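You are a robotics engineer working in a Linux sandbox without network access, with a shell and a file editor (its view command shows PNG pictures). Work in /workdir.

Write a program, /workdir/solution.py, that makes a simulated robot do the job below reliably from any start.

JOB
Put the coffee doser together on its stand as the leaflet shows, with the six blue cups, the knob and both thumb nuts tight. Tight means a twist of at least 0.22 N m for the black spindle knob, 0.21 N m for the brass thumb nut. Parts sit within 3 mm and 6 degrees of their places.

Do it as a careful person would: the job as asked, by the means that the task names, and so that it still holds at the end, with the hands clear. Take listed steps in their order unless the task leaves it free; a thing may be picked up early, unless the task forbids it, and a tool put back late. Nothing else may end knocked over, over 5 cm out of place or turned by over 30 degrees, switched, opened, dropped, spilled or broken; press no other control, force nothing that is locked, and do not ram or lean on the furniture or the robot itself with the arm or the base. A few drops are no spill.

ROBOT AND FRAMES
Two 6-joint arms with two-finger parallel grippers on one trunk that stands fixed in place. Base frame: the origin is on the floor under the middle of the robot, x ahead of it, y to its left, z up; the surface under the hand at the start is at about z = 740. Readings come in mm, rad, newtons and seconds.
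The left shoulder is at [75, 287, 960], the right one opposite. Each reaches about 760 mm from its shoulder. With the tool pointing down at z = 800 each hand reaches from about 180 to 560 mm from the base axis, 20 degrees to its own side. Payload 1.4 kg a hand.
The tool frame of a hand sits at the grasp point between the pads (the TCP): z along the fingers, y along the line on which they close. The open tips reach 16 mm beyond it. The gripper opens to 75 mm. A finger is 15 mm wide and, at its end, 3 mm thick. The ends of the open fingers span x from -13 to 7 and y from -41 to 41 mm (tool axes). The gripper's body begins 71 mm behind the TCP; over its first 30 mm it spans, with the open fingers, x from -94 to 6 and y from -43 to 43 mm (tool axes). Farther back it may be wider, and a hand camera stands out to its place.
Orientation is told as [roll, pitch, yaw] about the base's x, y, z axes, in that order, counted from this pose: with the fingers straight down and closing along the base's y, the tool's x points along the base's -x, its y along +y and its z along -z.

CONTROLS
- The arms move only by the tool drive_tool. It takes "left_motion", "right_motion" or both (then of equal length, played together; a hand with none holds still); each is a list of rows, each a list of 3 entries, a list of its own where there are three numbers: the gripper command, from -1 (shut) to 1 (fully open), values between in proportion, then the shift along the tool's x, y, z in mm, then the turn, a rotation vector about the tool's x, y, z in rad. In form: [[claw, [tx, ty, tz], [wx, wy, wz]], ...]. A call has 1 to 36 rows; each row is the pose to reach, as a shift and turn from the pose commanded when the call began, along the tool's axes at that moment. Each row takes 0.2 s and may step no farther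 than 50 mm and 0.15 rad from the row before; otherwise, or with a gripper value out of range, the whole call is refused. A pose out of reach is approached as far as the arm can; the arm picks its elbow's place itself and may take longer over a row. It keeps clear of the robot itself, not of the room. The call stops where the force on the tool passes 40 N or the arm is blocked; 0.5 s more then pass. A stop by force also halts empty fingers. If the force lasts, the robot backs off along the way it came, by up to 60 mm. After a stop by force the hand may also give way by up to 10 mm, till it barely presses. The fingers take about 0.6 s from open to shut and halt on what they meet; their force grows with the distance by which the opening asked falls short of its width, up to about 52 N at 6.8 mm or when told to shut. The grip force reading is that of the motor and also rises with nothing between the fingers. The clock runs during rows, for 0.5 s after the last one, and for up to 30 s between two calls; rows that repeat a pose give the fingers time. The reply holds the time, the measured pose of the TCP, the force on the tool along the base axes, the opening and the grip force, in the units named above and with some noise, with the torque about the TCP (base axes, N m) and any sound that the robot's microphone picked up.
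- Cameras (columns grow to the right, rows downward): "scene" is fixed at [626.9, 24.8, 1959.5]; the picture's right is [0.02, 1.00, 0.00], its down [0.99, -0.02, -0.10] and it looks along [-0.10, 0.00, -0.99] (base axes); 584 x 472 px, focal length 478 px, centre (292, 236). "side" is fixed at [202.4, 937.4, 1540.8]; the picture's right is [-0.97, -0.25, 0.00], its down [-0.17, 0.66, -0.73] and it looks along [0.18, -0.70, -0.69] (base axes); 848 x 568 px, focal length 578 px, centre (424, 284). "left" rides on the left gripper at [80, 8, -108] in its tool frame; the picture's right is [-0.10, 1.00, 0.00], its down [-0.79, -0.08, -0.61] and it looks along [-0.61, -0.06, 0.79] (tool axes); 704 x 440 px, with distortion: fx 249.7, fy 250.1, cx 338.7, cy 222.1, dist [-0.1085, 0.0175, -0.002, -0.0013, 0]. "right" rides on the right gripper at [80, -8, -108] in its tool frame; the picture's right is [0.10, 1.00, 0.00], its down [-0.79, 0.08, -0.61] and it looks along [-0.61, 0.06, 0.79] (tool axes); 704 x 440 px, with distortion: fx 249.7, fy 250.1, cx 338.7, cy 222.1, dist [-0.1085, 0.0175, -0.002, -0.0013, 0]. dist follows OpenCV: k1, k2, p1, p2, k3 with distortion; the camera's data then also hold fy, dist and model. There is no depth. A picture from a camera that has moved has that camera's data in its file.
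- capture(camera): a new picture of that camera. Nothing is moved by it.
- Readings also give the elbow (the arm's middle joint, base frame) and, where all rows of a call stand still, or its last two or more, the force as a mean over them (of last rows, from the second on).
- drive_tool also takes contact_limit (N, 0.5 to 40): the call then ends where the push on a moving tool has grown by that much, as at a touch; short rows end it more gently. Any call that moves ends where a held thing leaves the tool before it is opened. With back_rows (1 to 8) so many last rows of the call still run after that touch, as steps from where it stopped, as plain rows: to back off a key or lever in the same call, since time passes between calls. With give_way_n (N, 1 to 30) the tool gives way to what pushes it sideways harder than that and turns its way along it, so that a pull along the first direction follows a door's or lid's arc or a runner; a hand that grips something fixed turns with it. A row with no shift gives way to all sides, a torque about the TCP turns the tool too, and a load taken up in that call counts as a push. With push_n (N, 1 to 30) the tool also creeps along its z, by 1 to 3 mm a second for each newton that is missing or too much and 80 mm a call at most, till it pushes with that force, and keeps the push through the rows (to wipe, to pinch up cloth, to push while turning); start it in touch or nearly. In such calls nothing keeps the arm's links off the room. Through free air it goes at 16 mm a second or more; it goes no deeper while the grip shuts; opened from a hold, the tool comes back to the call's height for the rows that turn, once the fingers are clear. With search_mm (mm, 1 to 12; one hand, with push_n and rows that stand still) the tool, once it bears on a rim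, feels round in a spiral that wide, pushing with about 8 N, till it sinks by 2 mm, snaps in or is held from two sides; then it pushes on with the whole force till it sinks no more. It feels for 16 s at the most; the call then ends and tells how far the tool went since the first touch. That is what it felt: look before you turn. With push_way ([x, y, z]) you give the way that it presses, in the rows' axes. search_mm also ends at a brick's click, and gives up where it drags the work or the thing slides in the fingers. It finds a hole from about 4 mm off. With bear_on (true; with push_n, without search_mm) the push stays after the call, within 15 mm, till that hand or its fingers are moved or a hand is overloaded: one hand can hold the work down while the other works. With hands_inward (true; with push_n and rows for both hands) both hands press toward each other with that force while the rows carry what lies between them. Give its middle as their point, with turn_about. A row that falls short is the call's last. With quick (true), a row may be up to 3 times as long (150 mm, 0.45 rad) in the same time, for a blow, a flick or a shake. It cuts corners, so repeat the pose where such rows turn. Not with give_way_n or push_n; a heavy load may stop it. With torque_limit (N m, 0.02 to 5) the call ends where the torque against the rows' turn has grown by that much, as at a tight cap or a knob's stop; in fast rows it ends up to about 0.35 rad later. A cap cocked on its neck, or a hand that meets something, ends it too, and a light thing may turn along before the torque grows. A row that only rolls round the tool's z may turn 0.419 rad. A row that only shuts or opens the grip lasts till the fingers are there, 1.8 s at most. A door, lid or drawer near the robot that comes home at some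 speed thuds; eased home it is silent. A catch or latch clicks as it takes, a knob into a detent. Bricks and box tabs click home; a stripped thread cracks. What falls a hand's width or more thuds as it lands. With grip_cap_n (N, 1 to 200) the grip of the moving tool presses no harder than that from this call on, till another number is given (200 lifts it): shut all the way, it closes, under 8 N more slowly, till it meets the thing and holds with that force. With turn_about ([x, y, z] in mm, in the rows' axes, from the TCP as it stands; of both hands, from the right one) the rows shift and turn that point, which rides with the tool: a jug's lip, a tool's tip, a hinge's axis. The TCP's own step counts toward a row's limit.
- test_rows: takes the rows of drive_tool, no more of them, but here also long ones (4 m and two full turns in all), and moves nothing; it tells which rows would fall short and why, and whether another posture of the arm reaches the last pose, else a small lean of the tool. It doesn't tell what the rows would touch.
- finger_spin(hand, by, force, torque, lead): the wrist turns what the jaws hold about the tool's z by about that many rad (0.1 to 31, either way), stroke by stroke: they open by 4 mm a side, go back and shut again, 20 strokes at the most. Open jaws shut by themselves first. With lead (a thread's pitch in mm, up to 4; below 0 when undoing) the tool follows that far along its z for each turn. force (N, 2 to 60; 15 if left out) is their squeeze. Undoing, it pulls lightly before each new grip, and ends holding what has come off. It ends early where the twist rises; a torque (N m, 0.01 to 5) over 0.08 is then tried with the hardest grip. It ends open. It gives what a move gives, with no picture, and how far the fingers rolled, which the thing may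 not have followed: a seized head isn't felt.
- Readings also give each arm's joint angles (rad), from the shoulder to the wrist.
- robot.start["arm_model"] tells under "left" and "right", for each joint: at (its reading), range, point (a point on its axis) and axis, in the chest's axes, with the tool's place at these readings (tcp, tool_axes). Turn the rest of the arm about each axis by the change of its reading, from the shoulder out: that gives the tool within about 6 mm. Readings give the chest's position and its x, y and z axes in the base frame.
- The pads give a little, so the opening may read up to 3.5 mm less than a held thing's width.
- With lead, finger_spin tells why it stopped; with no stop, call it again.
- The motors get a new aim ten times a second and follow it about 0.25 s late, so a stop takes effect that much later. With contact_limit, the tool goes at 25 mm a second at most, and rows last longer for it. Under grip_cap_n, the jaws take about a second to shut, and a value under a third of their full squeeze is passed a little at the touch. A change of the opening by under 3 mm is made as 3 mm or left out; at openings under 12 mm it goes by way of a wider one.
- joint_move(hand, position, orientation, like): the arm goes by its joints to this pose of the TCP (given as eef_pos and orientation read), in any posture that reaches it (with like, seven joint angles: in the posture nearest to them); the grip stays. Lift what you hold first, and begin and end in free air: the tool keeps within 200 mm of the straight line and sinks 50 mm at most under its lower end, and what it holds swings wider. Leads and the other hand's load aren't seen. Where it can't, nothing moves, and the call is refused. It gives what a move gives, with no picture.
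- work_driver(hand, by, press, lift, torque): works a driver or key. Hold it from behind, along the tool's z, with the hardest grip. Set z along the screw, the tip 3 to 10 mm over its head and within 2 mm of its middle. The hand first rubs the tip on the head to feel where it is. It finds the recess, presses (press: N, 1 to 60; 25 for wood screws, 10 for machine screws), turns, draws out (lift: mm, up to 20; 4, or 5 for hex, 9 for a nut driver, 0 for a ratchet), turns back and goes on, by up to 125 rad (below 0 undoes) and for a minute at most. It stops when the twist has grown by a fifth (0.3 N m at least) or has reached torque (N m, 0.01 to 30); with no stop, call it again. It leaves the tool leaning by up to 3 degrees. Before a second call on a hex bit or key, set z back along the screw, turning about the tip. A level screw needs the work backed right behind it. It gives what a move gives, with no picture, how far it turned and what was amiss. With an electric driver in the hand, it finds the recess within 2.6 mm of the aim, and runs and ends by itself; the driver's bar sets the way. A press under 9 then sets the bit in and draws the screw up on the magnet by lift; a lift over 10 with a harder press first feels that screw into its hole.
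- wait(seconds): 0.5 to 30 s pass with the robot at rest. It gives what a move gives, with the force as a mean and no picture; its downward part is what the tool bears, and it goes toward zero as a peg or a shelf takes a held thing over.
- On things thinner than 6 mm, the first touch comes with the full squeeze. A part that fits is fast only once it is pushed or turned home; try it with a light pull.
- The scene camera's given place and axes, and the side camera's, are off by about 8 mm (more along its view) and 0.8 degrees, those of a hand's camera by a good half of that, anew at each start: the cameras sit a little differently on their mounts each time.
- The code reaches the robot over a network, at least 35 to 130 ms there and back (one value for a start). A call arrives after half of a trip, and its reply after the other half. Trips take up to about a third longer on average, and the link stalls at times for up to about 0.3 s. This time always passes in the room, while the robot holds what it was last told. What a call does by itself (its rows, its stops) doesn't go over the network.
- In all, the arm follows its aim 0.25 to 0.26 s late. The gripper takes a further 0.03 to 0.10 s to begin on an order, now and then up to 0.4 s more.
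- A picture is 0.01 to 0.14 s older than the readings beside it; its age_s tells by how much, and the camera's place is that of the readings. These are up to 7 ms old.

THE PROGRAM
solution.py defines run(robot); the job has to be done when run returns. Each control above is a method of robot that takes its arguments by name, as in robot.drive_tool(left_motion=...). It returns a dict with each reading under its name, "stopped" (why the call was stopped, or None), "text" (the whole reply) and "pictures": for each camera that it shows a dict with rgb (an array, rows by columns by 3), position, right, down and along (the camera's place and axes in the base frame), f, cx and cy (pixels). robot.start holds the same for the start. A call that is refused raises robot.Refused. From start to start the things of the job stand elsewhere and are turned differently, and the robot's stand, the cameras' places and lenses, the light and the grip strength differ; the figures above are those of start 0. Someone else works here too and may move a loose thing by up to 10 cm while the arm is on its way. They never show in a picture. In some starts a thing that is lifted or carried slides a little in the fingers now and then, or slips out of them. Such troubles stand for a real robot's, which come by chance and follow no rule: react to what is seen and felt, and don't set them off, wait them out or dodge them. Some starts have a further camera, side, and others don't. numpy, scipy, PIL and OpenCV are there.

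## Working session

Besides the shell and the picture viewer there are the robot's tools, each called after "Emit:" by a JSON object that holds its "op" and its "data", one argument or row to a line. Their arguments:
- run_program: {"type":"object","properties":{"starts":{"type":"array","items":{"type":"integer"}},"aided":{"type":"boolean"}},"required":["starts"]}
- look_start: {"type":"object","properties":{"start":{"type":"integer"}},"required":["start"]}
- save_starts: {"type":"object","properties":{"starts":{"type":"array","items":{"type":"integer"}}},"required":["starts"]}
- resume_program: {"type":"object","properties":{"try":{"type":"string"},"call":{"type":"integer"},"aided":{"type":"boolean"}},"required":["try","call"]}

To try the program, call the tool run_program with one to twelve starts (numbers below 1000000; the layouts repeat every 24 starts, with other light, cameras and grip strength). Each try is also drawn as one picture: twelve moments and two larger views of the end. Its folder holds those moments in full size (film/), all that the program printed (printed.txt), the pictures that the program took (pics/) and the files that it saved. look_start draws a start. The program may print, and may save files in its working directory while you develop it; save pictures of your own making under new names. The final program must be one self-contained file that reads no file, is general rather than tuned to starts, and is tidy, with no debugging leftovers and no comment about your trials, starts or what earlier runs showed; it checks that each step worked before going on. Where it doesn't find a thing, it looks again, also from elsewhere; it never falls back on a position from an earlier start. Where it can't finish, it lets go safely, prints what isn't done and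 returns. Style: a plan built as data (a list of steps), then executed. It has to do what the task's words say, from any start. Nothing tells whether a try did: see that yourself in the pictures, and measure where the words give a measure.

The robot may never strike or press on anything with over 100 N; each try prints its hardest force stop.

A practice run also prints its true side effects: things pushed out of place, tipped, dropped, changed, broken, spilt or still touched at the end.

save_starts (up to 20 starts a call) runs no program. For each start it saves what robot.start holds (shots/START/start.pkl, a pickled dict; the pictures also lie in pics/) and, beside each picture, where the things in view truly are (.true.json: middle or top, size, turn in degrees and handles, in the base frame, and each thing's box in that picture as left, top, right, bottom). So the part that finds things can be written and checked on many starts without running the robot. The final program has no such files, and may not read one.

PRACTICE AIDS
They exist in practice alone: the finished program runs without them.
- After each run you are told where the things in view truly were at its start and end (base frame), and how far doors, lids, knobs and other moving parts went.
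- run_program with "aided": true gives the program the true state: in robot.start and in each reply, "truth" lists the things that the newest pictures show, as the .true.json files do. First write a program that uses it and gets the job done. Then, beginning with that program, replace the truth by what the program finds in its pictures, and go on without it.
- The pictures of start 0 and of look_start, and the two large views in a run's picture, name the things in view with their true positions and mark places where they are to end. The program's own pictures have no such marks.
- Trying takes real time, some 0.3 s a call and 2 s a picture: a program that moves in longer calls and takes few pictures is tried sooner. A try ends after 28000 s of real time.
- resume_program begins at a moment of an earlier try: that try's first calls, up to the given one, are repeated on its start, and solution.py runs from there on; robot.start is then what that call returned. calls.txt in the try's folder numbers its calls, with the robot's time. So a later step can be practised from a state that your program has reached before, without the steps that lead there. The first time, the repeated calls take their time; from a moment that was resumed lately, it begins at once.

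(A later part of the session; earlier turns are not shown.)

```bash
cd /workdir; sed -n 520,1050p solution.py
```

```text
    def match(self, uv, normals, blur):
        """How far along its normal each point lies from the nearest clear edge, and how sure that is."""
        offsets = np.arange(-np.ceil(2.5 * blur), np.ceil(2.5 * blur) + 0.1, 0.5)
        nx, ny = normals[:, None, :1], normals[:, None, 1:]
        at, tangent = uv[:, None] + offsets[:, None] * normals[:, None], np.concatenate([-ny, nx], -1)
        gx, gy = (np.mean([self.sample(g, at + s * tangent) for s in (-1.3, 0, 1.3)], 0) for g in (self.gx, self.gy))
        across, along = split_gradient(gx, gy, nx, ny)
        before, here, after = across[:, :-2], across[:, 1:-1], across[:, 2:]
        curvature = np.minimum(before - 2 * here + after, -2.5e-10)
        where = offsets[1:-1] + np.clip((before - after) / (4 * curvature), -0.25, 0.25)
        strength = np.maximum(across - along, 0)[:, 1:-1]
        weight = (here >= before) * (here > after) * (strength / (strength + 6 * self.noise)) ** 2
        weight = weight * np.exp(-0.5 * (where / blur) ** 2)
        total = weight.sum(1)
        return (weight * where).sum(1) / (total + 1e-9), total / (total + 0.12)

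    def edge_score(self, uv, normals):
        """How much more edge than usual runs across each normal."""
        if self.edge_maps is None:
            maps = []
            for c, s in ring(1, 16)[:8].tolist():
                across, along = split_gradient(self.gx, self.gy, c, s)
                strength = np.maximum(across - along, 0)
                strength = cv2.GaussianBlur(strength / (strength + 5 * self.noise), (0, 0), 1.0)
                maps.append(strength - cv2.blur(strength, (15, 15)))
            self.edge_maps = np.array(maps) * 4
        way = np.round(np.arctan2(normals[..., 1], normals[..., 0]) * 8 / np.pi).astype(int) % 8
        return self.edge_maps[(way, *self.index(uv))]

    def index(self, uv):
        uv = (uv + 0.5).astype(int)
        return np.clip(uv[..., 1], 0, self.height - 1), np.clip(uv[..., 0], 0, self.width - 1)

    def measure_table(self, things):
        points = np.array(list(product(range(280, 700, 12), range(-560, 560, 12), [TABLE])))
        return np.median(self.smooth[self.index(self.pixels(points[self.sees(points, things)]))], 0)

    def colour_score(self, colour, uv):
        """How much each pixel looks like that colour; all are told by their difference from the table's."""
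        if self.colour_maps is None:
            r, g, b = np.moveaxis(np.log((self.smooth + 6) / (self.table_colour + 6)), 2, 0)
            light, blue, green = (r + g + b) / 3, b - r, g - (r + b) / 2
            plain = ramp(blue, -0.55, -0.4) * ramp(blue, 0.25, 0.1)
            glare = ramp(self.smooth.min(2), 205, 235) * ramp(light, 0.08, 0.16)
            grey = np.maximum(plain * ramp(blue, -0.05, -0.12), glare)
            table = ramp(blue, -0.16, -0.08) * ramp(blue, 0.25, 0.12) * ramp(light, -0.9, -0.6) * (1 - glare)
            self.colour_maps = dict(
                blue=ramp(blue, 0.1, 0.3), gold=ramp(blue, -0.3, -0.55) * ramp(green, -0.08, 0.02),
                red=ramp(blue, -0.25, -0.5) * ramp(green, -0.08, -0.2), black=plain * ramp(light, -0.25, -0.55),
                white=grey * ramp(light, -0.15, 0.15), grey=grey * ramp(light, -1.0, -0.6), table=table,
                clear=table * ramp(light, -0.55, -0.4), light=light)
        return self.colour_maps[colour][self.index(uv)]


# ---------------------------------------------------------------- fitting models to a picture

def visible_edges(view, thing, things):
    """Points and directions, in the thing's own frame, of those of its edges that the picture should show.

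    They are thinned where they crowd in the picture.  With `things` None, nothing hides them."""
    eye = origin(view.pose)
    distance = norm(thing.middle() - eye) - (thing.reach if thing.name == 'bridge' else 0)
    P, T = outline(thing.solids, thing.local([eye])[0], max(1.2, 3 * distance / view.focus[0]))
    points = apply(thing.pose, P)
    kept = np.unique(np.round(view.pixels(points) / 2.5) @ [1, 1e5], return_index=True)[1]
    if things is not None:
        kept = kept[view.sees(points[kept], [other for other in things if other is not thing])]
    kept.sort()
    return P[kept], T[kept]


def adjust(view, things, doubts, camera_doubt, blurs=(3, 2, 1.5, 1, 1), others=()):
    """Moves the camera and the things, each as far as its covariance allows, so that their edges meet the picture's.

    Things with no covariance in `doubts` stay, a held thing goes with the camera, and `others` only hide things.
    Returns how surely each point on each thing's edges was found, and what the picture tells of the camera's pose.
    """
    free = [thing for thing in things if thing in doubts]
    prior = [np.linalg.inv(c) for c in [camera_doubt] + [doubts[thing] for thing in free]]
    moved, support = np.zeros(6 * len(prior)), {}
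    H = np.zeros((len(moved), len(moved)))
    for i, blur in enumerate(blurs):
        if i in (0, len(blurs) - 2):
            edges = {thing: visible_edges(view, thing, [*things, *others]) for thing in things}
        H, b = np.zeros_like(H), np.zeros_like(moved)
        for k, weight in enumerate(prior):
            H[6 * k:6 * k + 6, 6 * k:6 * k + 6], b[6 * k:6 * k + 6] = weight, -weight @ moved[6 * k:6 * k + 6]
        for thing, (P, T) in edges.items():
            if len(P) < 8:
                continue
            W = apply(thing.pose, P)
            uv, normals = view.pixels(W), view.normals(W, T @ thing.pose[:3, :3].T)
            offset, sure = view.match(uv, normals, blur)
            support[thing] = sure
            g = np.stack([((view.pixels(W + step) - uv) * normals).sum(1) / 0.01 for step in 0.01 * np.eye(3)], 1)
            J = np.zeros((len(P), len(moved)))
            if thing.state != 'held':
                J[:, :6] = -np.c_[g, np.cross(W - origin(view.pose), g)]
            if thing in doubts:
                k = 6 + 6 * free.index(thing)
                J[:, k:k + 6] = np.c_[g, np.cross(W - origin(thing.pose), g)]
            H += 0.4 * (J.T * sure) @ J
            b += 0.4 * (J.T * sure) @ offset
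        step = np.linalg.solve(H, b) * (1.4 if blur > 1.5 else 1.0)
        moved += step
        for k, thing in enumerate(free):
            thing.pose = twisted(thing.pose, step[6 + 6 * k:12 + 6 * k])
        before, view.pose = view.pose, twisted(view.pose, step[:6])
        for thing in things:
            if thing.state == 'held':
                thing.pose = view.pose @ inv(before) @ thing.pose
    return support, np.linalg.inv(np.linalg.inv(H)[:6, :6]) - prior[0]


def share(support, things):
    """The share of these things' edges that was found."""
    sure = np.concatenate([support.get(thing, []) for thing in things])
    return sure.mean() if len(sure) else 0.0


def lock_on(view, things, pivot, doubt, others=()):
    """Searches the twists about the pivot, within a wide covariance, for the move that brings the things' edges
    onto the picture's."""
    edges = [(thing, *visible_edges(view, thing, [*things, *others])) for thing in things]
    if sum(len(P) for _, P, _ in edges) < 8:
        return np.eye(4)
    W = np.vstack([apply(thing.pose, P) for thing, P, _ in edges])
    T = np.vstack([T @ thing.pose[:3, :3].T for thing, _, T in edges])
    W, T = W[::len(W) // 300 + 1], T[::len(W) // 300 + 1]
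    normals, random = view.normals(W, T), np.random.default_rng(0)
    scatter, best = np.linalg.cholesky(doubt), np.zeros((1, 6))
    for count, scale in ((5000, 1.1), (60, 0.35), (60, 0.2), (40, 0.1), (40, 0.05)):
        tries = best[:, None] + scale * random.normal(size=(len(best), count, 6)) @ scatter.T
        tries = np.vstack([best, tries.reshape(-1, 6)])
        uv = view.pixels(apply(twisted(pivot, tries) @ inv(pivot), W))
        best = tries[np.argsort(-(view.edge_score(uv, normals) * view.inside(uv)).sum(1))[:25]]
    return twisted(pivot, best[0]) @ inv(pivot)


def find_mount(view, mount):
    """Where the hand's camera sits, from the outline of the open fingers in its picture."""
    lines = [segment(a, b, 1.8) for a, b in ((TIP, KNEE), (KNEE, HEEL), (PAD_FRONT, PAD_BACK), (BLADE, PAD_FRONT))]
    P, T = (np.vstack(a) for a in zip(*lines))
    fingers = finger_frames(view.gap)
    W, T = np.vstack([apply(f, P) for f in fingers]), np.vstack([T @ f[:3, :3].T for f in fingers])
    view.pose = mount
    normals = view.normals(W, T)
    inward = np.repeat([view.pixels(apply(f, [(-5, 7, -30)]))[0] for f in fingers], len(P), 0) - view.pixels(W)
    inward = normals * np.sign((inward * normals).sum(1, keepdims=True))
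    shifts = np.array(list(product(np.arange(-12, 12.1, 1.5), repeat=3)))
    uv, light = view.pixels(W - shifts[:, None]), np.log(view.smooth.mean(2) + 14)
    contrast = np.clip(view.sample(light, uv - 2 * inward) - view.sample(light, uv + 2 * inward), -0.3, 0.5).mean(1)
    view.pose = shift(*shifts[contrast.argmax()]) @ mount
    prior = np.linalg.inv(spread(4, 4, 4, 0.007, 0.007, 0.007))
    for blur in (3, 2, 2, 1.5, 1, 1, 1):
        uv = view.pixels(W)
        offset, sure = view.match(uv, normals, blur)
        moved = view.project(apply(inv(twisted(view.pose, 1e-4 * np.eye(6))), W))
        J = ((moved - uv) * normals).sum(2) / 1e-4
        step = np.linalg.solve((J * sure) @ J.T + prior, (J * sure) @ offset + prior @ between(view.pose, mount))
        view.pose = twisted(view.pose, step)
    return view.pose


# ---------------------------------------------------------------- searching for things

def template(view, thing):
    """The thing's edges, and points inside and just outside its silhouette, along the outer axes."""
    eye, middle = origin(view.pose), thing.middle()
    pixel = norm(middle - eye) / view.focus[0]
    P, T = outline(thing.solids, thing.local([eye])[0], max(2.5 * pixel, thing.size / 7))
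    u = unit(np.cross(middle - eye, [0.6, 0.8, 0.01]))
    v = unit(np.cross(middle - eye, u))
    grid = np.linspace(-1, 1, 21) * (1.15 * thing.size + 4 * pixel)
    plane = (middle + grid[:, None, None] * u + grid[:, None] * v).reshape(-1, 3)
    covered = hidden(thing.solids, thing.local(2 * plane - eye), thing.local([eye])[0]).reshape(21, 21).astype(np.uint8)
    grown = [cv2.dilate(covered, np.ones((n, n), np.uint8)).ravel() > 0 for n in (3, 5)]
    inner, outer = plane[covered.ravel() > 0], plane[grown[1] & ~grown[0]]
    return apply(thing.pose, P), T @ thing.pose[:3, :3].T, inner[::len(inner) // 50 + 1], outer[::len(outer) // 40 + 1]


def seen_mean(values, seen):
    return (values * seen).sum(1) / np.maximum(seen.sum(1), 0.4 * seen.shape[1] + 1)


def likeness(view, thing, shifts, things=None):
    """How well the picture shows the thing at each of these shifts from its pose; hidden points don't count."""
    edges, directions, inner, outer = template(view, thing)
    (edges_at, edges_seen), (inner_at, inner_seen), (outer_at, outer_seen) = (
        view.sight(points + shifts[:, None], things) for points in (edges, inner, outer))
    colour, table = view.colour_score(thing.kind.colour, inner_at), view.colour_score('table', outer_at)
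    if thing.kind.colour == 'clear':
        around = (view.colour_score('light', outer_at) * table).sum(1) / (table.sum(1) + 1e-6)
        colour = 1.6 * colour * ramp(around[:, None] - view.colour_score('light', inner_at), 0.03, 0.12)
    edge = view.edge_score(edges_at, view.normals(edges, directions))
    return seen_mean(edge, edges_seen) + seen_mean(colour, inner_seen) * (0.6 + 0.4 * seen_mean(table, outer_seen))


def collides(thing, things):
    points = apply(thing.pose, outline(thing.solids, UP * 1e4, 8.0)[0])
    return any(norm(other.middle() - thing.middle()) < other.size + thing.size and other.distance(points).min() < -5
               for other in things) or any(other.name == thing.name and norm(other.middle() - thing.middle()) < 15
                                           for other in things)


def patches(view, spots):
    """The spots on the table in groups, each so small that a thing looks much the same all over it."""
    if len(spots) == 0:
        return []
    size = norm(spots.mean(0) + TABLE * UP - origin(view.pose)) / 6
    cells = np.unique(np.round(spots / size), axis=0, return_inverse=True)[1].ravel()
    return [spots[cells == k] for k in np.unique(cells)]


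def search(view, name, rest, spots, yaws, things, count=1):
    """The best places for such a thing among the spots on the table, as (score, thing), best first.

    `rest` is its pose at the table's origin, and `things` are those that are known to be there."""
    probe, found = Thing(name, rest), []
    spots = np.c_[spots, np.zeros(len(spots))]
    spots = spots[view.inside(view.pixels(spots + probe.middle()), -20)]
    hints = apply(rest, outline(probe.solids, UP * 1e4, probe.size / 2)[0][::4] * [0.7, 0.7, 1])
    for yaw in yaws:
        colour = view.colour_score(probe.kind.colour, view.pixels(spots[:, None] + apply(turn(2, yaw), hints)))
        for group in patches(view, spots[colour.mean(1) > 0.3]):
            probe.pose = upright(*group.mean(0), yaw) @ rest
            scores = likeness(view, probe, group - group.mean(0))
            found += [(scores[i], group[i], yaw) for i in np.argsort(-scores)[:40]]
    tried, results = [], []
    for _, spot, yaw in sorted(found, key=lambda f: -f[0]):
        if len(tried) == 2 * count + 5:
            break
        probe = Thing(name, upright(*spot, yaw) @ rest)
        if all(norm(spot - other) > 0.6 * min(probe.size, 40) for other in tried) and not collides(probe, things):
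            tried.append(spot)
            results.append((polish(view, probe, things, len(yaws) == 1), probe))
    return apart(results, things)[:count]


def search_near(view, thing, things):
    """Searches close to where the thing is thought to be, and at all headings if it has fallen over."""
    x, y, _ = thing.middle()
    yaws = np.arange(0, 360, 6) * DEG if tilt_of(thing.pose) > 30 * DEG else [0.0]
    return search(view, thing.name, shift(-x, -y) @ thing.pose, (x, y) + grid(-27, 27, -27, 27, 3), yaws, things)


def apart(found, things):
    """Those (score, thing) that overlap neither a known thing nor a better one, best first."""
    best = []
    for score, probe in sorted(found, key=lambda f: -f[0]):
        if not collides(probe, things + [other for _, other in best]):
            best.append((score, probe))
    return best


def polish(view, thing, things, spin):
    """Fits a thing that lies on the table to the picture, after trying all of its turns if `spin`; gives its score."""
    if spin and thing.name in ('plate', 'rotor', 'disc'):
        poses, scores = thing.pose @ turn(2, np.arange(0, thing.kind.period, 5 * DEG)), []
        adjust(view, [thing], {thing: ON_TABLE}, STILL, (2, 1.5), things)
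        poses[:, :3, 3] = origin(thing.pose)
        for thing.pose in poses:
            scores.append(likeness(view, thing, np.zeros((1, 3)))[0])
        thing.pose = poses[np.argmax(scores)]
    adjust(view, [thing], {thing: ON_TABLE}, STILL, (2, 1.5, 1, 1), things)
    return likeness(view, thing, np.zeros((1, 3)), things)[0]


def grid(x0, x1, y0, y1, step):
    return np.array(list(product(np.arange(x0, x1 + 0.1, step), np.arange(y0, y1 + 0.1, step))))


STILL = spread(0, 0, 0, 0, 0, 0)
ON_TABLE = spread(4, 4, 0, 0, 0, 0.08)


# ---------------------------------------------------------------- one arm

OPEN = 75.0
FRICTION = np.array([7.4, 13.0, 8.0, 8.0, 9.2, 7.0]) * 1e-3       # how far each joint trails its command
PLAY = np.array([2.4, 0, 0, 0, 1.2, 0]) * 1e-3                    # how far its reading runs ahead of it
STIFFNESS = np.array([80.0, 80.0, 80.0, 40.0, 10.0, 10.0])        # N m / rad
MID_POSTURE = np.array([0, 0.7, 1.2, 1.0, 1.57, 0])
NUDGED_JOINTS = [3], [4], [3, 4], [3, 4, 5], [0, 3, 4, 5], [2, 3, 4, 5], [1, 2, 3, 4, 5], [0, 1, 2, 3, 4, 5]
# What may differ between read and true pose: the joints' zeros, sag and gain, the tool's seat and the shoulder's.
FLAW_SIZES = np.r_[[0.04] * 6, [0.01] * 6, [0.01] * 6, 3, 3, 3, [0.01] * 3, 15, 15, 4, 0.008, 0.008, 0.02]


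class Trouble(Exception):
    """A step went wrong in a way that a new attempt may mend."""


def gravity(side, q, load):
    """The torque that the arm's weight and its load put on each joint."""
    tool, points, axes = chain(side, q)
    centres = [(points[..., k, :] + points[..., k + 1, :]) / 2 for k in (1, 2, 3)]
    centres += [origin(tool) - 110 * tool[..., :3, 2] - 35 * tool[..., :3, 0], origin(tool)]
    torque = 0
    for centre, mass, last in zip(centres, (1.5, 1.0, 0.7, 0.9, load), (1, 2, 3, 5, 5)):
        lever = np.cross(centre[..., None, :] - points, -UP * 9.81e-3 * mass)
        torque = torque + (axes * lever).sum(-1) * (np.arange(6) <= last)
    return torque


def flawed(side, q, load, flaws):
    """The tool's true pose at these readings."""
    zero, sag, gain, seat, base = np.moveaxis(flaws.reshape(flaws.shape[:-1] + (5, 6)), -2, 0)
    tool = chain(side, q + zero + sag * gravity(side, q, load) + gain * (q - MID_POSTURE))[0]
    mount = shift(*shoulder(side))
    return twisted(mount, base) @ inv(mount) @ tool @ twisted(np.eye(4), seat)


def eased(count):
    """Shares of a way for so many rows, with a soft start and a softer end."""
    u = np.arange(1, count + 1) / count
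    return np.clip(u + (np.sin(np.pi * u) * 0.15 - np.sin(2 * np.pi * u) * 0.07), 0, 1)


class Arm:
    """Moves one arm by true poses: it learns how its readings err and makes up for the joints' friction."""

    def __init__(self, robot, hand):
        self.robot, self.hand, self.side = robot, hand, SIDE[hand]
        self.flaws, self.flaw_doubt = np.zeros(30), np.diag(FLAW_SIZES ** 2)
        self.sightings, self.latest = [], None
        self.mount = nominal_mount(self.side)
        self.opening, self.load, self.held, self.hold, self.least_gap = OPEN, 0.0, None, None, 0.0
        self.bias, self.drag = np.zeros(6), np.zeros(6)
        self.aim = self.q = np.delete(robot.start[hand + '_joint angles'], 2)
        self.read(robot.start)

    def read(self, reply):
        q = np.delete(reply[self.hand + '_joint angles'], 2)
        position = origin(chain(self.side, q)[0])
        J = jacobian(self.side, q, position)[:3]
        q = q + np.linalg.solve(J.T @ J + 1.2e5 * np.eye(6), J.T @ (reply[self.hand + '_eef_pos'] - position))
        pulled = np.abs(self.aim - q) > 0.002
        self.q = np.where(pulled, q - PLAY * np.sign(self.aim - q), np.clip(self.q, q - PLAY, q + PLAY))
        self.gap = reply[self.hand + '_finger_gap']
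        self.reply, self.reading = reply, q

    # ---- read and true poses

    def pose_at(self, q):
        T = flawed(self.side, q, self.load, self.flaws)
        if self.latest is None:
            return T
        seen_at, rest = self.latest
        return twisted(T, rest * np.exp(-(norm(q - seen_at)[..., None] / 0.8) ** 2))

    def pose(self):
        return self.pose_at(self.q)

    def skeleton(self):
        """Points along the middle of the arm and the hand."""
        tool, joints, _ = chain(self.side, self.q)
        corners = [*joints[1:5], *apply(tool, [(-44, 0, -90), (0, 0, -20)])]
        return np.vstack([segment(a, b, 30)[0] for a, b in zip(corners, corners[1:])] + [origin(tool @ self.mount)])

    def joints_for(self, T):
        read = T
        for _ in range(4):
            q = solve_joints(self.side, read)
            read = chain(self.side, q)[0] @ inv(self.pose_at(q)) @ T
        return solve_joints(self.side, read)

    def true_joints(self, q):
        T = self.pose_at(q)
        T[..., :3, 3] = origin(chain(self.side, q)[0])
        return solve_joints(self.side, T)

    def bend(self, q):
        """The elbow's angle for judging reach.  An elbow that is more bent than it reads can't straighten fully."""
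        read, true = q[..., 2], self.true_joints(q)[..., 2]
        return np.minimum(true, read - 0.7 * (true - read))

    def margin(self, q):
        """How far the joints are from their limits, and the elbow from being straight."""
        return np.min([joint_margin(q), joint_margin(self.true_joints(q)), 0.6 * (self.bend(q) - 0.42)], 0)

    def camera_model(self, q, load):
        """The camera's pose at these readings, and how it changes with each flaw."""
        T = flawed(self.side, q, load, self.flaws) @ self.mount
        nudged = flawed(self.side, q, load, self.flaws + np.diag(FLAW_SIZES * 1e-3)) @ self.mount
        return T, between(T, nudged).T / (FLAW_SIZES * 1e-3)

    def camera_doubt(self):
        J = self.camera_model(self.q, self.load)[1]
        return J @ self.flaw_doubt @ J.T + spread(0.8, 0.8, 0.8, 0.004, 0.004, 0.004)

    def learn(self, camera, information):
        """Fits the arm's flaws anew, with one more picture that tells where its camera truly is."""
        scatter = spread(0.5, 0.5, 0.5, 0.002, 0.002, 0.002)
        information = information @ np.linalg.inv(np.eye(6) + scatter @ information)
        self.sightings.append((self.q, self.load, camera, information))
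        for _ in range(3 if len(self.sightings) < 8 else 1):
            H, b = np.diag(FLAW_SIZES ** -2.0), -self.flaws / FLAW_SIZES ** 2
            for q, load, seen, weight in self.sightings:
                T, J = self.camera_model(q, load)
                miss = between(T, seen)
                if len(self.sightings) > 7:
                    weight = weight / max(1.0, miss @ weight @ miss / 20)
                H, b = H + J.T @ weight @ J, b + J.T @ weight @ miss
            self.flaw_doubt = np.linalg.inv(H)
            self.flaws = self.flaws + self.flaw_doubt @ b
        self.latest = self.q, between(flawed(self.side, self.q, self.load, self.flaws), camera @ inv(self.mount))

    # ---- moving

    def command(self, control, aim, opening, **arguments):
        """Calls one of the robot's controls, which is to leave the arm with this aim, and checks the reply."""
        try:
            reply = control(**arguments)
        except self.robot.Refused as refusal:
            raise Trouble(f'a move of the {self.hand} arm was refused: {refusal}')
        self.aim, self.opening = np.array(aim), opening
        self.read(reply)
        if reply['stopped'] or 'out of reach' in reply['text']:
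            self.aim = self.reading
            raise Trouble(f'the {self.hand} arm was stopped: {reply["stopped"] or "out of reach"}')
        if self.held and not self.grips():
            raise Trouble(f'the {self.held.name} has slipped out')

    def send(self, aims, openings, **options):
        """Commands the joints through these angles, a row each."""
        for i in range(0, len(aims), 36):
            rows = inv(chain(self.side, self.aim)[0]) @ chain(self.side, np.array(aims[i:i + 36]))[0]
            motion = [[float(np.clip(2 * opening / OPEN - 1, -1, 1)), twist[:3].tolist(), twist[3:].tolist()]
                      for opening, twist in zip(openings[i:], between(np.eye(4), rows))]
            self.command(self.robot.drive_tool, aims[i:i + 36][-1], openings[i:i + 36][-1],
                         **{self.hand + '_motion': motion}, **options)

    def grips(self):
        return self.gap > self.least_gap

    def set_fingers(self, opening):
        self.send([self.aim] * 3, [opening] * 3)

    def rest(self, seconds):
        self.read(self.robot.wait(seconds=seconds))

    def anchor(self):
        """Commands the last aim outright, since a stop leaves the robot's own aim unknown.  Only for free air."""
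        T = chain(self.side, self.aim)[0]
        self.command(self.robot.joint_move, self.aim, self.opening, hand=self.hand, position=origin(T).tolist(),
                     orientation=Rotation.from_matrix((T @ DOWN)[:3, :3]).as_euler('xyz').tolist(),
                     like=list(self.reply[self.hand + '_joint angles']))

    def give(self, q, wrench):
        """How far beyond these angles the joints must be commanded to bear the load and exert the wrench."""
        J = jacobian(self.side, q, origin(chain(self.side, q)[0]))
        wrench = (np.asarray(wrench, float) + np.r_[UP * 9.81 * self.load, 0, 0, 0]) * [1e-3, 1e-3, 1e-3, 1, 1, 1]
        return self.bias + (wrench[..., None, :] @ J)[..., 0, :] / STIFFNESS

    def drive(self, path, opening=None, wrench=None, rest=2, **options):
        """Sets the fingers, then takes the joints along the path of readings, commanding each ahead by its friction.

        `wrench` is what the tool is to exert; without one it is taken to move through free air.  Where the elbow's
        true angle parts from its reading, as near full stretch, the arm goes slowly so that the hand keeps its way."""
        path, start = np.array(path), self.q
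        opening = self.opening if opening is None else opening
        aims, before, last = [self.aim] * (opening != self.opening), self.q, self.aim
        stops = np.vstack([start, path])
        drifts = np.abs(np.diff((self.true_joints(stops) - stops)[:, 2]))
        for q, give, drift in zip(path, self.give(path, np.zeros(6) if wrench is None else wrench), drifts):
            self.drag = np.clip(self.drag + (q - before) / 0.002, -1, 1)
            aim = np.clip(q + give + FRICTION * self.drag, JOINT_LOW, JOINT_HIGH)
            step = between(chain(self.side, last)[0], chain(self.side, aim)[0])
            count = int(max(norm(step[:3]) / 45, norm(step[3:]) / 0.14, drift / 0.01)) + 1
            aims += [last + (aim - last) * (k + 1) / count for k in range(count)]
            before, last = q, aim
        self.send(aims + [last] * rest, [opening] * (len(aims) + rest), **options)
        if wrench is None:
            self.bias = self.bias + 0.3 * np.clip(path[-1] - self.q, -0.02, 0.02) * (np.abs(self.q - start) > 0.01)

    def line(self, goal, speed=20.0, start=None):
        """The path of readings along a straight line, at about `speed` mm a row."""
        start = self.pose() if start is None else start
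        way = between(start, goal)
        count = int(max(norm(way[:3]), 300 * norm(way[3:])) / speed) + 2
        return self.joints_for(twisted(start, eased(count)[:, None] * way))

    def settle(self, goal, point, within=0.5, tries=8):
        """Nudges the joints, the wrist's most of all, till a point of the tool is where `goal` has it."""
        target = apply(goal, [point])[0]
        weights = np.array([1, 1, 0.3, 40, 40, 40]) ** 2
        for i in range(tries + 1):
            pose = self.pose()
            at = apply(pose, [point])[0]
            miss = np.r_[target - at, between(pose, goal)[3:]]
            if i == tries or (norm(miss[:2]) < within and abs(miss[2]) < 3 * within and norm(miss[3:]) < 0.015):
                return norm(miss[:2])
            J = jacobian(self.side, self.q, at)
            best = None
            for moving in NUDGED_JOINTS:
                step, weighted = np.zeros(6), J[:, moving].T * weights
                step[moving] = np.linalg.solve(weighted @ J[:, moving], weighted @ miss)
                cost = weights @ (J @ step - miss) ** 2 + (weights @ (0.002 * J[:, moving]) ** 2).sum()
                if best is None or cost < best[0]:
                    best = cost, step
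            step = best[1] / max(1, np.abs(best[1]).max() / 0.04)
            lag = self.aim - self.q - self.give(self.q, np.zeros(6))
            way = np.sign(step) * (np.abs(step) > 0.0008)
            slack = np.clip(0.75 * FRICTION - way * lag, 0, 1.75 * FRICTION)
            aim = np.where(way == 0, self.aim, self.aim + step + way * slack)
            self.drag = np.where(way == 0, self.drag, way)
            self.send([aim] * 2, [self.opening] * 2)


# ---------------------------------------------------------------- looking at the bench

WORK_AREA = (150, 860, -620, 690)
SURE = {'stand': 1.2, 'leaflet': 1.0, 'holder': 1.75, 'hopper': 1.5}     # scores from which these count as seen
SURE_BY_HAND = {'hopper': 2.15, 'nut': 2.65}
HEADINGS = {'leaflet': np.arange(-12, 13, 3), 'stand': np.arange(-8, 9, 4), 'bridge': np.arange(0, 180, 6)}
CLEAR, FAIR, FAINT = 2.35, 1.6, 1.1                                      # scores for how well a thing shows
DOUBTS = {'loose': spread(3, 3, 0, 0, 0, 0.04), 'placed': spread(0.4, 0.4, 0.3, 0.003, 0.003, 0.02),
          'held': spread(0.8, 0.8, 0.8, 0.015, 0.015, 0.02)}
SLIDE = spread(5, 0.5, 5, 0.01, 0.1, 0.01)
ASTRAY = spread(10, 10, 10, 0.035, 0.035, 0.02)
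Fit = namedtuple('Fit', 'quality camera poses support information')


class Bench:
    """What is known of the things on the table, and the ways of finding it out."""

    def __init__(self, robot):
        self.robot, self.things, self.table_colours = robot, [Thing('trunk', np.eye(4))], {}
        self.arms = [Arm(robot, hand) for hand in SIDE]
        self.denied = []
```

```bash
cd /workdir; sed -n 1050,1580p solution.py
```

```text
    def all(self, name, state=None):
        return [thing for thing in self.things if thing.name == name and state in (None, thing.state)]

    def one(self, name):
        return self.all(name)[0]

    def others(self, thing):
        return [other for other in self.things if other is not thing]

    def denials(self, thing):
        """How often a hand has failed to find such a thing at that place."""
        return sum(other.name == thing.name and norm(other.middle() - thing.middle()) < max(20, thing.size / 2)
                   for other in self.denied)

    def deny(self, thing):
        self.denied.append(thing)
        self.things.remove(thing)

    def picture(self, camera):
        view = View(self.robot.capture(camera=camera)['pictures'][camera])
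        if camera not in self.table_colours:
            self.table_colours[camera] = view.measure_table(self.things)
        view.table_colour = self.table_colours[camera]
        return view

    # ---- the scene camera

    def overview(self):
        """A picture of the scene, with the camera's pose fitted to the known things."""
        view = self.picture('scene')
        known = [thing for thing in self.things if thing.name in GRIPS or thing.name == 'stand']
        adjust(view, known, {}, spread(4, 4, 4, 0.004, 0.004, 0.004), (2, 1.5, 1, 1))
        return view

    def standing(self, view, name, spots, things, count):
        rest, yaws = shift(z=TABLE) @ turn(0, 90 * DEG * (name == 'leaflet')), HEADINGS.get(name, np.zeros(1)) * DEG
        if name != 'hopper':
            return search(view, name, rest, spots, yaws, things, count)
        found = search(view, name, rest, spots, yaws, things, 3)
        hints = found + search(view, 'holder', rest, spots, yaws, things, 3)
        return found + [self.hopper_in_holder(view, origin(hint.pose), things) for _, hint in hints]

    def fallen(self, view, name, spots, things, count):
        rough = search(view, name, toppled(name), spots[::2], np.arange(0, 360, 20) * DEG, things, count)
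        return [pair for _, guess in rough for pair in search_near(view, guess, things)]

    def candidates(self, way, views, name, count):
        """Where the pictures may show such things, standing or fallen, besides the known ones: (score, thing)."""
        things, found = [thing for thing in self.things if (name, thing.name) != ('hopper', 'holder')], []
        spots = grid(*WORK_AREA, 7 if name in ('bridge', 'leaflet') else 4)
        for view in views:
            if view.mount is None:
                found += way(view, name, spots, things, count)
            else:
                near = spots[norm(spots - origin(view.pose)[:2]) < 650]
                found += [(self.shown_by(views, thing), thing) for _, thing in way(view, name, near, things, count)]
        found = [(score - 0.3 * (self.denials(thing) + (way == self.fallen)), thing) for score, thing in found]
        return apart(found, things)

    def find(self, views, name, count):
        """Up to so many new such things, from one picture of the scene or from several of a hand's camera."""
        found = self.candidates(self.standing, views, name, count)
        if name in TOPPLED and sum(score > CLEAR for score, _ in found) < count:
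            found = apart(found + self.candidates(self.fallen, views, name, count), [])
        needed = SURE.get(name, 1.8) if views[0].mount is None else SURE_BY_HAND.get(name, 2.4)
        return [thing for score, thing in found[:count] if score > needed]

    def hopper_in_holder(self, view, place, things):
        """The hopper and the holder under it show only dimly, so they are scored together."""
        hopper = Thing('hopper', shift(*place[:2], TABLE + 6))
        score = polish(view, hopper, things, False)
        holder = Thing('holder', shift(*origin(hopper.pose)[:2], TABLE))
        return score + min(polish(view, holder, things, False), 1.4) - 0.8, hopper

    def missing(self):
        """How many things of each kind have yet to be found."""
        counts = {name: kind.count - len(self.all(name)) for name, kind in KINDS.items()}
        return {name: count for name, count in counts.items() if count > 0}

    def take_stock(self, views):
        for name, count in self.missing().items():
            if views[0].mount is None or name not in ('leaflet', 'holder'):
                self.things += self.find(views, name, count)

    def gone(self, view):
        """The loose things that have left their places, of those that the arms don't hide from the scene camera."""
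        eye, links, gone = origin(view.pose), np.vstack([arm.skeleton() for arm in self.arms]), []
        for thing in self.things:
            in_sight = norm(np.cross(unit(thing.middle() - eye), links - eye)).min() > 60 + thing.size
            if thing.state == 'loose' and in_sight:
                probe = Thing(thing.name, thing.pose)
                score = polish(view, probe, self.others(thing), False)
                if score < 0.6 * thing.score - 0.1 or norm(probe.middle() - thing.middle()) > 8:
                    gone.append(thing)
                else:
                    thing.score = score
        return gone

    def survey(self):
        """Forgets the things that are gone, and looks for them anew."""
        view = self.overview()
        for thing in self.gone(view):
            self.things.remove(thing)
        self.take_stock([view])
        self.gone(view)         # notes how well each thing shows

    # ---- the hands' cameras

    def hand_view(self, arm):
        view = self.picture(arm.hand)
        view.mount, view.gap, view.pose = arm.mount, arm.gap, arm.pose() @ arm.mount
        return view

    def shows(self, view, thing, instead_of=None):
        """How clearly the picture shows the thing where it is thought to be; NaN if too little of it is in sight."""
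        things = self.others(instead_of or thing)
        if len(visible_edges(view, thing, things)[0]) < 0.3 * len(visible_edges(view, thing, None)[0]) + 4:
            return np.nan
        found = share(adjust(view, [thing], {}, STILL, (1,), things)[0], [thing])
        return likeness(view, thing, np.zeros((1, 3)), things)[0] + 3 * found

    def shown_by(self, views, thing):
        """How clearly the pictures show the thing on the whole; a single one has to show it the better."""
        return np.nanmean([FAINT] + [self.shows(view, thing) for view in views])

    def seek_near(self, view, thing):
        """How clearly the picture shows the thing, which is moved a little if it shows much better so."""
        score, things = self.shows(view, thing), [other for other in self.others(thing) if other.name != 'holder']
        if score < CLEAR:
            for _, probe in search_near(view, thing, things):
                better = self.shows(view, probe, thing)
                if better > max(score + 0.3, FAIR + 0.4):
                    thing.pose, score = probe.pose, better
        return score

    def search_for(self, view, thing, pivot, doubt):
        """Moves the thing about the pivot, within a wide covariance, if the picture shows it clearly better so."""
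        things, fits = self.others(thing), []
        for move in (np.eye(4), lock_on(view, [thing], pivot, doubt, things)):
            probe = Thing(thing.name, move @ thing.pose)
            support = adjust(view, [probe], {probe: DOUBTS['held']}, STILL, (2, 1.5, 1, 1), things)[0]
            fits.append((share(support, [probe]), probe.pose))
        moved = between(pivot, fits[1][1] @ inv(fits[0][1]) @ pivot)
        if fits[1][0] > fits[0][0] + 0.06 + 0.02 * min(moved @ np.linalg.solve(doubt + DOUBTS['held'], moved), 10):
            thing.pose = fits[1][1]

    def follow_slide(self, arm, view):
        """Finds the held thing anew if it has slid between the pads."""
        tool = view.pose @ inv(arm.mount)
        axes = np.kron(np.eye(2), tool[:3, :3])
        arm.held.pose = tool @ inv(arm.hold)
        self.search_for(view, arm.held, tool, axes @ SLIDE @ axes.T)
        arm.hold = inv(arm.held.pose) @ tool

    def fit_view(self, arm, view, doubts, doubt):
        """Fits the camera and the things near it to the picture, and leaves all as it was."""
        camera = view.pose
        near = [thing for thing in self.things if thing.name not in ('leaflet', 'trunk', 'holder')
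                and norm(thing.middle() - origin(camera)) < 330 + 2 * thing.size]
        doubts = {**{thing: DOUBTS[thing.state] for thing in near if thing.state in DOUBTS}, **doubts}
        before = {thing: thing.pose for thing in near}
        if doubt[3:, 3:].trace() > 0.02 ** 2:
            view.pose = inv(lock_on(view, [thing for thing in near if thing is not arm.held], camera, doubt)) @ camera
        if arm.held:
            arm.held.pose = view.pose @ inv(arm.mount) @ inv(arm.hold)
        support, information = adjust(view, near, doubts, doubt, others=[t for t in self.things if t not in near])
        firm = [thing for thing in near if thing.state in ('fixed', 'placed') and thing in support]
        quality = share(support, firm) if sum(len(support[thing]) for thing in firm) > 80 else None
        fit = Fit(quality, view.pose, {thing: thing.pose for thing in support}, support, information)
        view.pose = camera
        for thing in near:
            thing.pose = before[thing]
        return fit

    def look(self, arm, doubts=None, view=None):
        """Takes a picture with the hand's camera and learns from it where the hand and the things in sight are."""
        for patient in (True, False):
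            view, doubt = view or self.hand_view(arm), arm.camera_doubt()
            if arm.held:
                self.follow_slide(arm, view)
            fit = self.fit_view(arm, view, doubts or {}, doubt)
            if fit.quality is not None and fit.quality < 0.55:
                wide = self.fit_view(arm, view, doubts or {}, doubt + ASTRAY)
                fit = wide if (wide.quality or 0) > fit.quality + 0.06 else fit
            surprise = between(view.pose, fit.camera)
            if not patient or surprise @ np.linalg.solve(doubt + ASTRAY / 16, surprise) < 16:
                break
            arm.rest(3.0)
            view = None
        view.pose = fit.camera
        seen = [thing for thing in fit.poses if share(fit.support, [thing]) > (0.3 if thing.name == 'hopper' else 0.4)]
        for thing in seen:
            thing.pose = fit.poses[thing]
        if arm.held in seen:
            arm.hold = inv(arm.held.pose) @ view.pose @ inv(arm.mount)
        if any(thing is not arm.held for thing in seen):
            arm.learn(view.pose, fit.information)
        return view


# ---------------------------------------------------------------- keeping clear of things

TAUT = 0.45                                 # the elbow's angle at the longest reach that is used
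BERTH = {'trunk': 18, 'leaflet': 10}        # these are known less well, so they are given more room


@lru_cache
def hand_surfaces(step):
    return (np.vstack([hull.surface(step) for hull in FINGER]), np.vstack([hull.surface(2.5 * step) for hull in BODY]),
            CAMERA_CASE.surface(2 * step))


def hand_cloud(arm, opening, step):
    """Points on the hand in its tool frame, and the room that each of them needs."""
    finger, body, case = hand_surfaces(step)
    stalk = segment(apply(arm.mount, [(0, 0, -14)])[0], (0, 0, -150), 10)[0]
    points = np.vstack([apply(f, finger) for f in finger_frames(opening)] + [body, stalk, apply(arm.mount, case)])
    room = np.r_[np.tile(3 * ramp(finger[:, 2], -10, -50), 2), [3] * len(body), [6] * len(stalk), [1] * len(case)]
    return points, room


def clearance(arm, q, opening, things, step=4.0, carried=None):
    """How near the arm comes to the table and to each of the things at each of these readings, up to 20 mm."""
    points, room = hand_cloud(arm, opening, step)
    if carried is not None:
        points, room = np.vstack([points, carried]), np.r_[room, np.zeros(len(carried))]
    tool = arm.pose_at(q)
    read, joints, _ = chain(arm.side, q)
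    shares = np.linspace(0, 1, 4)[:, None]
    links = [joints[:, k, None] + shares * (joints[:, k + 1, None] - joints[:, k, None]) * length
             for k, length in ((2, 0.8), (3, 1.0))]
    points = np.concatenate([apply(tool, points), apply(tool @ inv(read), np.concatenate(links, 1))], 1)
    room = np.r_[room, [45] * 8]
    low, high = points.min(0) - room[:, None], points.max(0) + room[:, None]
    gaps = [(points[..., 2] - TABLE - room).min(1)]
    for thing in things:
        extra = BERTH.get(thing.name, 0)
        body = apply(thing.pose, skin(thing.name))
        start, end = body.min(0) - 22 - extra, body.max(0) + 22 + extra
        some = np.flatnonzero(((high > start) & (low < end)).all(1))
        P, needs = points[:, some], room[some, None]
        poses, which = np.nonzero(((P > start - needs) & (P < end + needs)).all(2))
        P, gap = thing.local(P[poses, which]), np.full(len(q), 20.0)
        P[:, 2] = np.where(P[:, 2] > thing.low, np.maximum(P[:, 2], thing.waist), P[:, 2])
        np.minimum.at(gap, poses, np.min([solid.distance(P) for solid in thing.solids], 0) - needs[which, 0] - extra)
        gaps.append(gap)
    return np.array(gaps).T


def gaps_along(arm, path, things):
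    """The clearance of the arm and its load from where it is along a path of readings."""
    carried = apply(inv(arm.hold), skin(arm.held.name)) if arm.held else None
    things = [thing for thing in things if thing is not arm.held]
    return clearance(arm, np.vstack([arm.q, path]), max(arm.gap, arm.opening), things, 8.0, carried)


def within_reach(arm, T, bend=0.6):
    """The pose, drawn toward the shoulder till the elbow is bent so much and all joints are within their limits."""
    inward = unit((shoulder(arm.side) - origin(T)) * [1, 1, 0])
    poses = shift(*(np.arange(0, 400, 4)[:, None] * inward).T) @ T
    q = arm.joints_for(poses)
    return poses[((arm.bend(q) > bend) & (arm.margin(q) > 0.01)).argmax()]


def way_up(arm, height, things):
    """A path of readings that lifts the hand so far: straight up, or at a slant if something is in the way."""
    ways = [UP] + [unit([x, y, z]) for z in (1.5, 0.3) for x, y in ring(1, 8)]
    paths = []
    for way in ways:
        path = arm.line(within_reach(arm, shift(*height * way) @ arm.pose(), TAUT), 10)
        gaps = gaps_along(arm, path, things)
        paths.append((max((np.minimum(gaps[0] - 2, 4) - gaps).max(), 0) + 3 * (way[2] < 1), path))
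        if paths[0][0] < 3:
            break
    return min(paths, key=lambda p: p[0])[1]


def route(arm, goal, things):
    """A path of readings to the goal that passes above all things."""
    start, end, routes = arm.pose(), arm.joints_for(goal), []
    hang = 50 if arm.held else 20
    lowest = 0 if norm((origin(goal) - origin(start))[:2]) < 60 else TABLE + 100 + hang
    for height in (lowest, 900, 930, 960, 990, 1020, 1060, 1100):
        tops = [arm.joints_for(within_reach(arm, shift(z=max(height - T[2, 3], 0)) @ T)) if T[2, 3] < height else q
                for T, q in ((start, arm.q), (goal, end))]
        stops = np.array([arm.q, *tops, end])
        ends = between(arm.pose_at(stops[:-1]), arm.pose_at(stops[1:]))
        marks = np.r_[0, np.cumsum(np.maximum(norm(ends[:, :3]), 280 * norm(ends[:, 3:])) + 1e-6)]
        along = marks[-1] * eased(int(marks[-1] / 28) + 3)
        path = np.stack([np.interp(along, marks, joint) for joint in stops.T], 1)
        gaps = gaps_along(arm, np.stack([(np.vstack([arm.q, path[:-1]]) + path) / 2, path], 1).reshape(-1, 6), things)
        away = np.r_[0, np.c_[(np.r_[0, along[:-1]] + along) / 2, along].ravel()][:, None]
        wanted = np.minimum(np.minimum(gaps[0] - 2 + 0.2 * away, gaps[-1] - 2 + 0.2 * (marks[-1] - away)), 18)
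        routes.append((min((gaps - wanted).min(), 1000 * (arm.margin(stops[1:3]).min() + 0.02)), path))
        if routes[-1][0] >= 0:
            break
    lack, path = max(routes, key=lambda r: r[0])
    if lack < -12:
        raise Trouble(f'the {arm.hand} arm has no free way')
    return path


# ---------------------------------------------------------------- choosing grasps

# width: what the pads meet.  tip: the fingertips' height over the part's foot.  top: where the gripped face ends.
# room: how much wider the fingers pass.  mass is in kg.
# spots: the ways to grip, each at x and y on the part, so much higher, and with a roll and an extra yaw in degrees.
Grip = namedtuple('Grip', 'width tip top room mass spots')
Spot = namedtuple('Spot', 'cost x y z roll yaw', defaults=(0,) * 6)


def heights(*extra, yaws=(0,)):
    """Spots round the part's axis: the usual one, and higher ones at a rising cost."""
    return [Spot()] + [Spot((k + 1) ** 2, z=z, yaw=yaw) for k, z in enumerate(extra) for yaw in (yaws if k else (0,))]


FINE = (0, 3.3, 6.7)
GRIPS = {
    'plate': Grip(26.0, 12.5, 22.0, 9, 0.26, heights()),
    'rotor': Grip(37.8, 14.0, 36.0, 9, 0.33, heights()),
    'cup': Grip(32.8, 17.0, 36.0, 8, 0.02, heights(10, 18)),
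    'disc': Grip(31.4, 9.5, 24.0, 9, 0.26, heights()),
    'spacer': Grip(21.2, 20.0, 45.0, 9, 0.02, heights(13)),
    'knob': Grip(39.0, 7.0, 21.0, 11, 0.03, heights(4, 9, yaws=FINE)),
    'bridge': Grip(46.2, 2.5, 12.0, 8, 0.3, [Spot(abs(x) / 25 + abs(roll) / 4, x=x, roll=roll)
                                              for x in (-45, -32, -20, 20) for roll in (-4, 0, 4)]),
    'nut': Grip(27.6, 3.5, 15.0, 10, 0.05, heights(3, 5, yaws=FINE)),
    'hopper': Grip(3.0, 68.0, 84.0, 17, 0.05, [Spot(y=39), Spot(y=-39)]),
    'lid': Grip(22.4, 15.0, 31.0, 10, 0.05, heights(6, 9.5, yaws=FINE)),
}
LEANS = np.array([-32, -24, -14, 8, 16, 23, 30, 35, 40, 44, 47, 50, 52, 53.5, 55, 56.5, 58, 60, 62, 64]) * DEG
YAWS = np.arange(36) * 10 * DEG
Grasp = namedtuple('Grasp', 'cost thing arm hold goal')


@lru_cache
def holds_of(name):
    """The tool's poses in the part's frame, by lean, spot and yaw."""
    grip, poses = GRIPS[name], []
    for lean, (_, x, y, z, roll, yaw) in product(LEANS, grip.spots):
        R = turn(0, roll * DEG) @ pointing(0, lean)
        lowest = min(apply(R @ finger, [PAD_FRONT, PAD_BACK, TIP])[:, 2].min() for finger in finger_frames(grip.width))
        ahead, aside, _ = apply(R, [(-1, 0, 14.6 - max((grip.top - grip.tip - z) / 2, 4.5))])[0]
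        poses.append(turn(2, YAWS + yaw * DEG) @ shift(x - ahead, y - aside, grip.tip + z - lowest) @ R)
    return np.reshape(poses, (len(LEANS), len(grip.spots), len(YAWS), 4, 4))


def hold_costs(arm, name):
    """What each hold costs in itself: infinite where the hand is in the part's way."""
    grip = GRIPS[name]
    costs = ((LEANS[:, None, None] - 20 * DEG) / (25 * DEG)) ** 2 + np.array(grip.spots)[:, :1] + 0 * YAWS
    if name == 'bridge':
        costs[..., np.arange(36) % 18 > 0] = np.inf
    if name in ('bridge', 'hopper'):
        costs[LEANS > 48 * DEG] += 4        # in so flat a hold these shift between the pads
    if name != 'hopper':
        points, room = hand_cloud(arm, grip.width + grip.room, 4.0)
        gaps = Thing(name, np.eye(4)).distance(apply(holds_of(name)[:, :, 0], points)) - room
        costs[gaps.min(-1) < 0] = np.inf
    return costs


def reach_costs(arm, tools, rise):
    """What these poses cost the arm if it has to get so much higher too: infinite where it can't."""
    q = arm.joints_for(tools)
    margin = np.minimum(arm.margin(q), arm.margin(arm.joints_for(shift(z=rise) @ tools)) + 0.02)
    costs = 4 * np.exp(-np.maximum(margin, 0) / 0.12) + 0.5 * q[..., 5] ** 2 + 0.5 * (q[..., 4] - 1.57) ** 2
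    return np.where(margin > 0.03, costs, np.inf)


def place_costs(arm, name, pose, things, rise, wanted=True):
    """What each hold costs with the part at this pose: infinite where it is out of reach or hits something."""
    tools, grip = pose @ holds_of(name), GRIPS[name]
    costs = np.where(wanted, reach_costs(arm, tools, rise), np.inf)
    fits = np.isfinite(costs)
    if fits.any():
        near = [thing for thing in things if norm(thing.middle() - origin(pose)) < thing.size + 300]
        gaps = clearance(arm, arm.joints_for(tools[fits]), grip.width + grip.room, near)
        crowding = 4 * np.exp(-gaps[:, 1:] / 3).sum(1) + 2 * np.exp(-gaps[:, 0] / 3) - 3 * np.minimum(gaps.min(1), 0)
        costs[fits] += np.where((gaps > [-2.5] + [0.5] * len(near)).all(1), crowding, np.inf)
    return costs


def pick_costs(bench, part, things):
    """For each arm, what each hold costs with the part where it lies among these things."""
    own = {arm: hold_costs(arm, part.name) for arm in bench.arms}
    things = [thing for thing in things if thing is not part]
    return {arm: own[arm] + place_costs(arm, part.name, part.pose, things, 25, own[arm] < np.inf) for arm in own}


def least(costs):
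    return min(arm_costs.min() for arm_costs in costs.values())


def turned_costs(costs):
    """The costs of the holds for each turn of the part in place."""
    return np.array([np.roll(costs, -k, -1) for k in range(len(YAWS))])


def like_turns(name):
    """For each turn of a part: 0 if it leaves the part looking the same, else infinite."""
    return np.where(np.arange(len(YAWS)) % (round(KINDS[name].period / YAWS[1]) or 1) == 0, 0, np.inf)


def best_grasp(thing, arm, at_start, at_goal, goal, turn_costs):
    """The cheapest hold that serves at both ends, where the part may end turned at these costs."""
    total = at_start + turned_costs(at_goal) + turn_costs[:, None, None, None]
    k, *index = np.unravel_index(total.argmin(), total.shape)
    return Grasp(total.min(), thing, arm, holds_of(thing.name)[tuple(index)], goal @ turn(2, YAWS[k]))


def free_spots(bench, thing, spots):
    """Those spots on the table that have room for the part, and what crowding costs there at each of its turns."""
    view = bench.overview()
    poses = shift(*spots.T, TABLE)[:, None] @ turn(2, YAWS if thing.name == 'bridge' else YAWS[:1])
    rim = outline(thing.solids, UP * 1e4, thing.size / 5)[0] * [1, 1, 0]
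    points = apply(poses, np.vstack([rim, rim / 2, rim + 14 * unit(rim)]) + 2 * UP)
    gaps = np.min([other.distance(points + UP * other.waist * (other.name == 'hopper')).min(-1)
                   for other in bench.others(thing)], 0)
    bare = (view.colour_score('table', view.pixels(points)) > 0.5) | (thing.distance(points) < 12)
    costs = np.where((gaps > 0) & (bare.mean(-1) > 0.95), 3 * np.exp(-gaps / 15), np.inf)
    return [(pose[0], cost + 0 * YAWS) for pose, cost in zip(poses, costs) if np.isfinite(cost).any()]


def best_stopover(bench, thing, at_start, at_goal=None, away=0, ghosts=()):
    """The cheapest way to a place on the table, at least so far away, from which the part can go on in a new hold.

    `at_start` and `at_goal` hold each arm's costs.  `ghosts` are parts that will be there later."""
    name, holds, things = thing.name, holds_of(thing.name), [*bench.others(thing), *ghosts]
    spots = free_spots(bench, thing, np.vstack([grid(200, 640, -520, 560, 35), origin(thing.pose)[:2]]))
    spots = [spot for spot in spots if norm(origin(spot[0]) - origin(thing.pose)) >= away]

    def plan(pose, turn_costs, at_stop):
        if at_goal:
            onward = [(turned_costs(at_stop[arm]) + at_goal[arm]).min((1, 2, 3)) for arm in at_goal]
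            turn_costs = turn_costs + np.min(onward, 0)
        grasps = [best_grasp(thing, arm, at_start[arm], at_stop[arm], pose, turn_costs) for arm in at_start]
        return min(grasps, key=cost_of)

    def roughly(spot):
        return plan(*spot, {arm: reach_costs(arm, spot[0] @ holds, 0) for arm in bench.arms}).cost

    plans = [plan(*spot, {arm: place_costs(arm, name, spot[0], things, 30) for arm in bench.arms})
             for spot in sorted(spots, key=roughly)[:6]]
    return min(plans, key=cost_of, default=Grasp(np.inf, thing, None, None, None))


def cost_of(grasp):
    return grasp.cost


# ---------------------------------------------------------------- getting about and getting ready

# The hand's poses for looking at the stand: so far ahead of, beside and over it, with yaw and lean in degrees.
STAND_VIEWS = [(-40, 90, 200, -35, 30), (-130, 0, 150, 0, 35), (-40, -90, 200, 35, 30),
               (-150, -120, 130, 50, 8), (-150, 120, 130, -50, 8), (20, 0, 190, 0, 42)]


def parking_pose(arm):
    return shift(*shoulder(arm.side)) @ turn(2, arm.side * 83 * DEG) @ shift(260, 0, 70) @ pointing(0, 12 * DEG)


def parked(arm):
    return norm(origin(arm.pose()) - origin(parking_pose(arm))) < 60


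def park(bench, arm):
    if not parked(arm):
        arm.drive(route(arm, parking_pose(arm), bench.things))


def travel(bench, arm, goal):
    for other in bench.arms:
        if other is not arm:
            park(bench, other)
    arm.drive(route(arm, goal, bench.things))


def stand_back(bench):
    """Takes both arms out of the scene camera's way."""
    for arm in bench.arms:
        park(bench, arm)


def look_from(bench, arm, pose):
    travel(bench, arm, within_reach(arm, pose, 0.75))
    return bench.look(arm)


def hunt(bench, views=()):
    """Looks for what is missing with the scene camera, in these pictures, and then from over the table."""
    stand_back(bench)
    bench.survey()
    if views:
        bench.take_stock(views)
    for arm, yaw in product(bench.arms[::-1], (-15, -50, 20)):
        if set(bench.missing()) <= {'leaflet', 'holder'}:
            return
        arm.opening, facing = OPEN, upright(*shoulder(arm.side), arm.side * yaw * DEG)
        bench.take_stock([look_from(bench, arm, facing @ shift(out, aside, 40) @ pointing(0, lean * DEG))
                          for out, aside, lean in ((420, 50, 25), (400, -50, 15), (330, 0, 5))])


def calibrate(bench, arm):
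    """Takes pictures of the stand, to learn where the camera sits and how the arm's readings err, and gives them."""
    stand = origin(bench.one('stand').pose)
    facing = upright(*stand, np.arctan2(*(stand - shoulder(arm.side))[1::-1]))
    travel(bench, arm, within_reach(arm, facing @ shift(-30, 0, 250) @ pointing(0, 12 * DEG), 0.92))
    arm.rest(1.5)
    view = bench.hand_view(arm)
    arm.mount = view.mount = find_mount(view, arm.mount)
    view.pose = arm.pose() @ arm.mount
    bench.table_colours[arm.hand] = bench.look(arm, view=view).measure_table(bench.things)
    return [look_from(bench, arm, facing @ shift(ahead, aside, height) @ pointing(yaw * DEG, lean * DEG))
            for ahead, aside, height, yaw, lean in STAND_VIEWS]


def prepare(bench):
    for arm in bench.arms:
        park(bench, arm)
        arm.anchor()
    bench.survey()
    if not bench.all('stand'):
        raise Trouble('the stand is nowhere to be seen')
    views = [view for arm in bench.arms[::-1] for view in calibrate(bench, arm)]
    bench.one('trunk').pose = shift(*np.mean([arm.flaws[24:26] for arm in bench.arms], 0))
    hunt(bench, views)


# ---------------------------------------------------------------- taking and placing
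```

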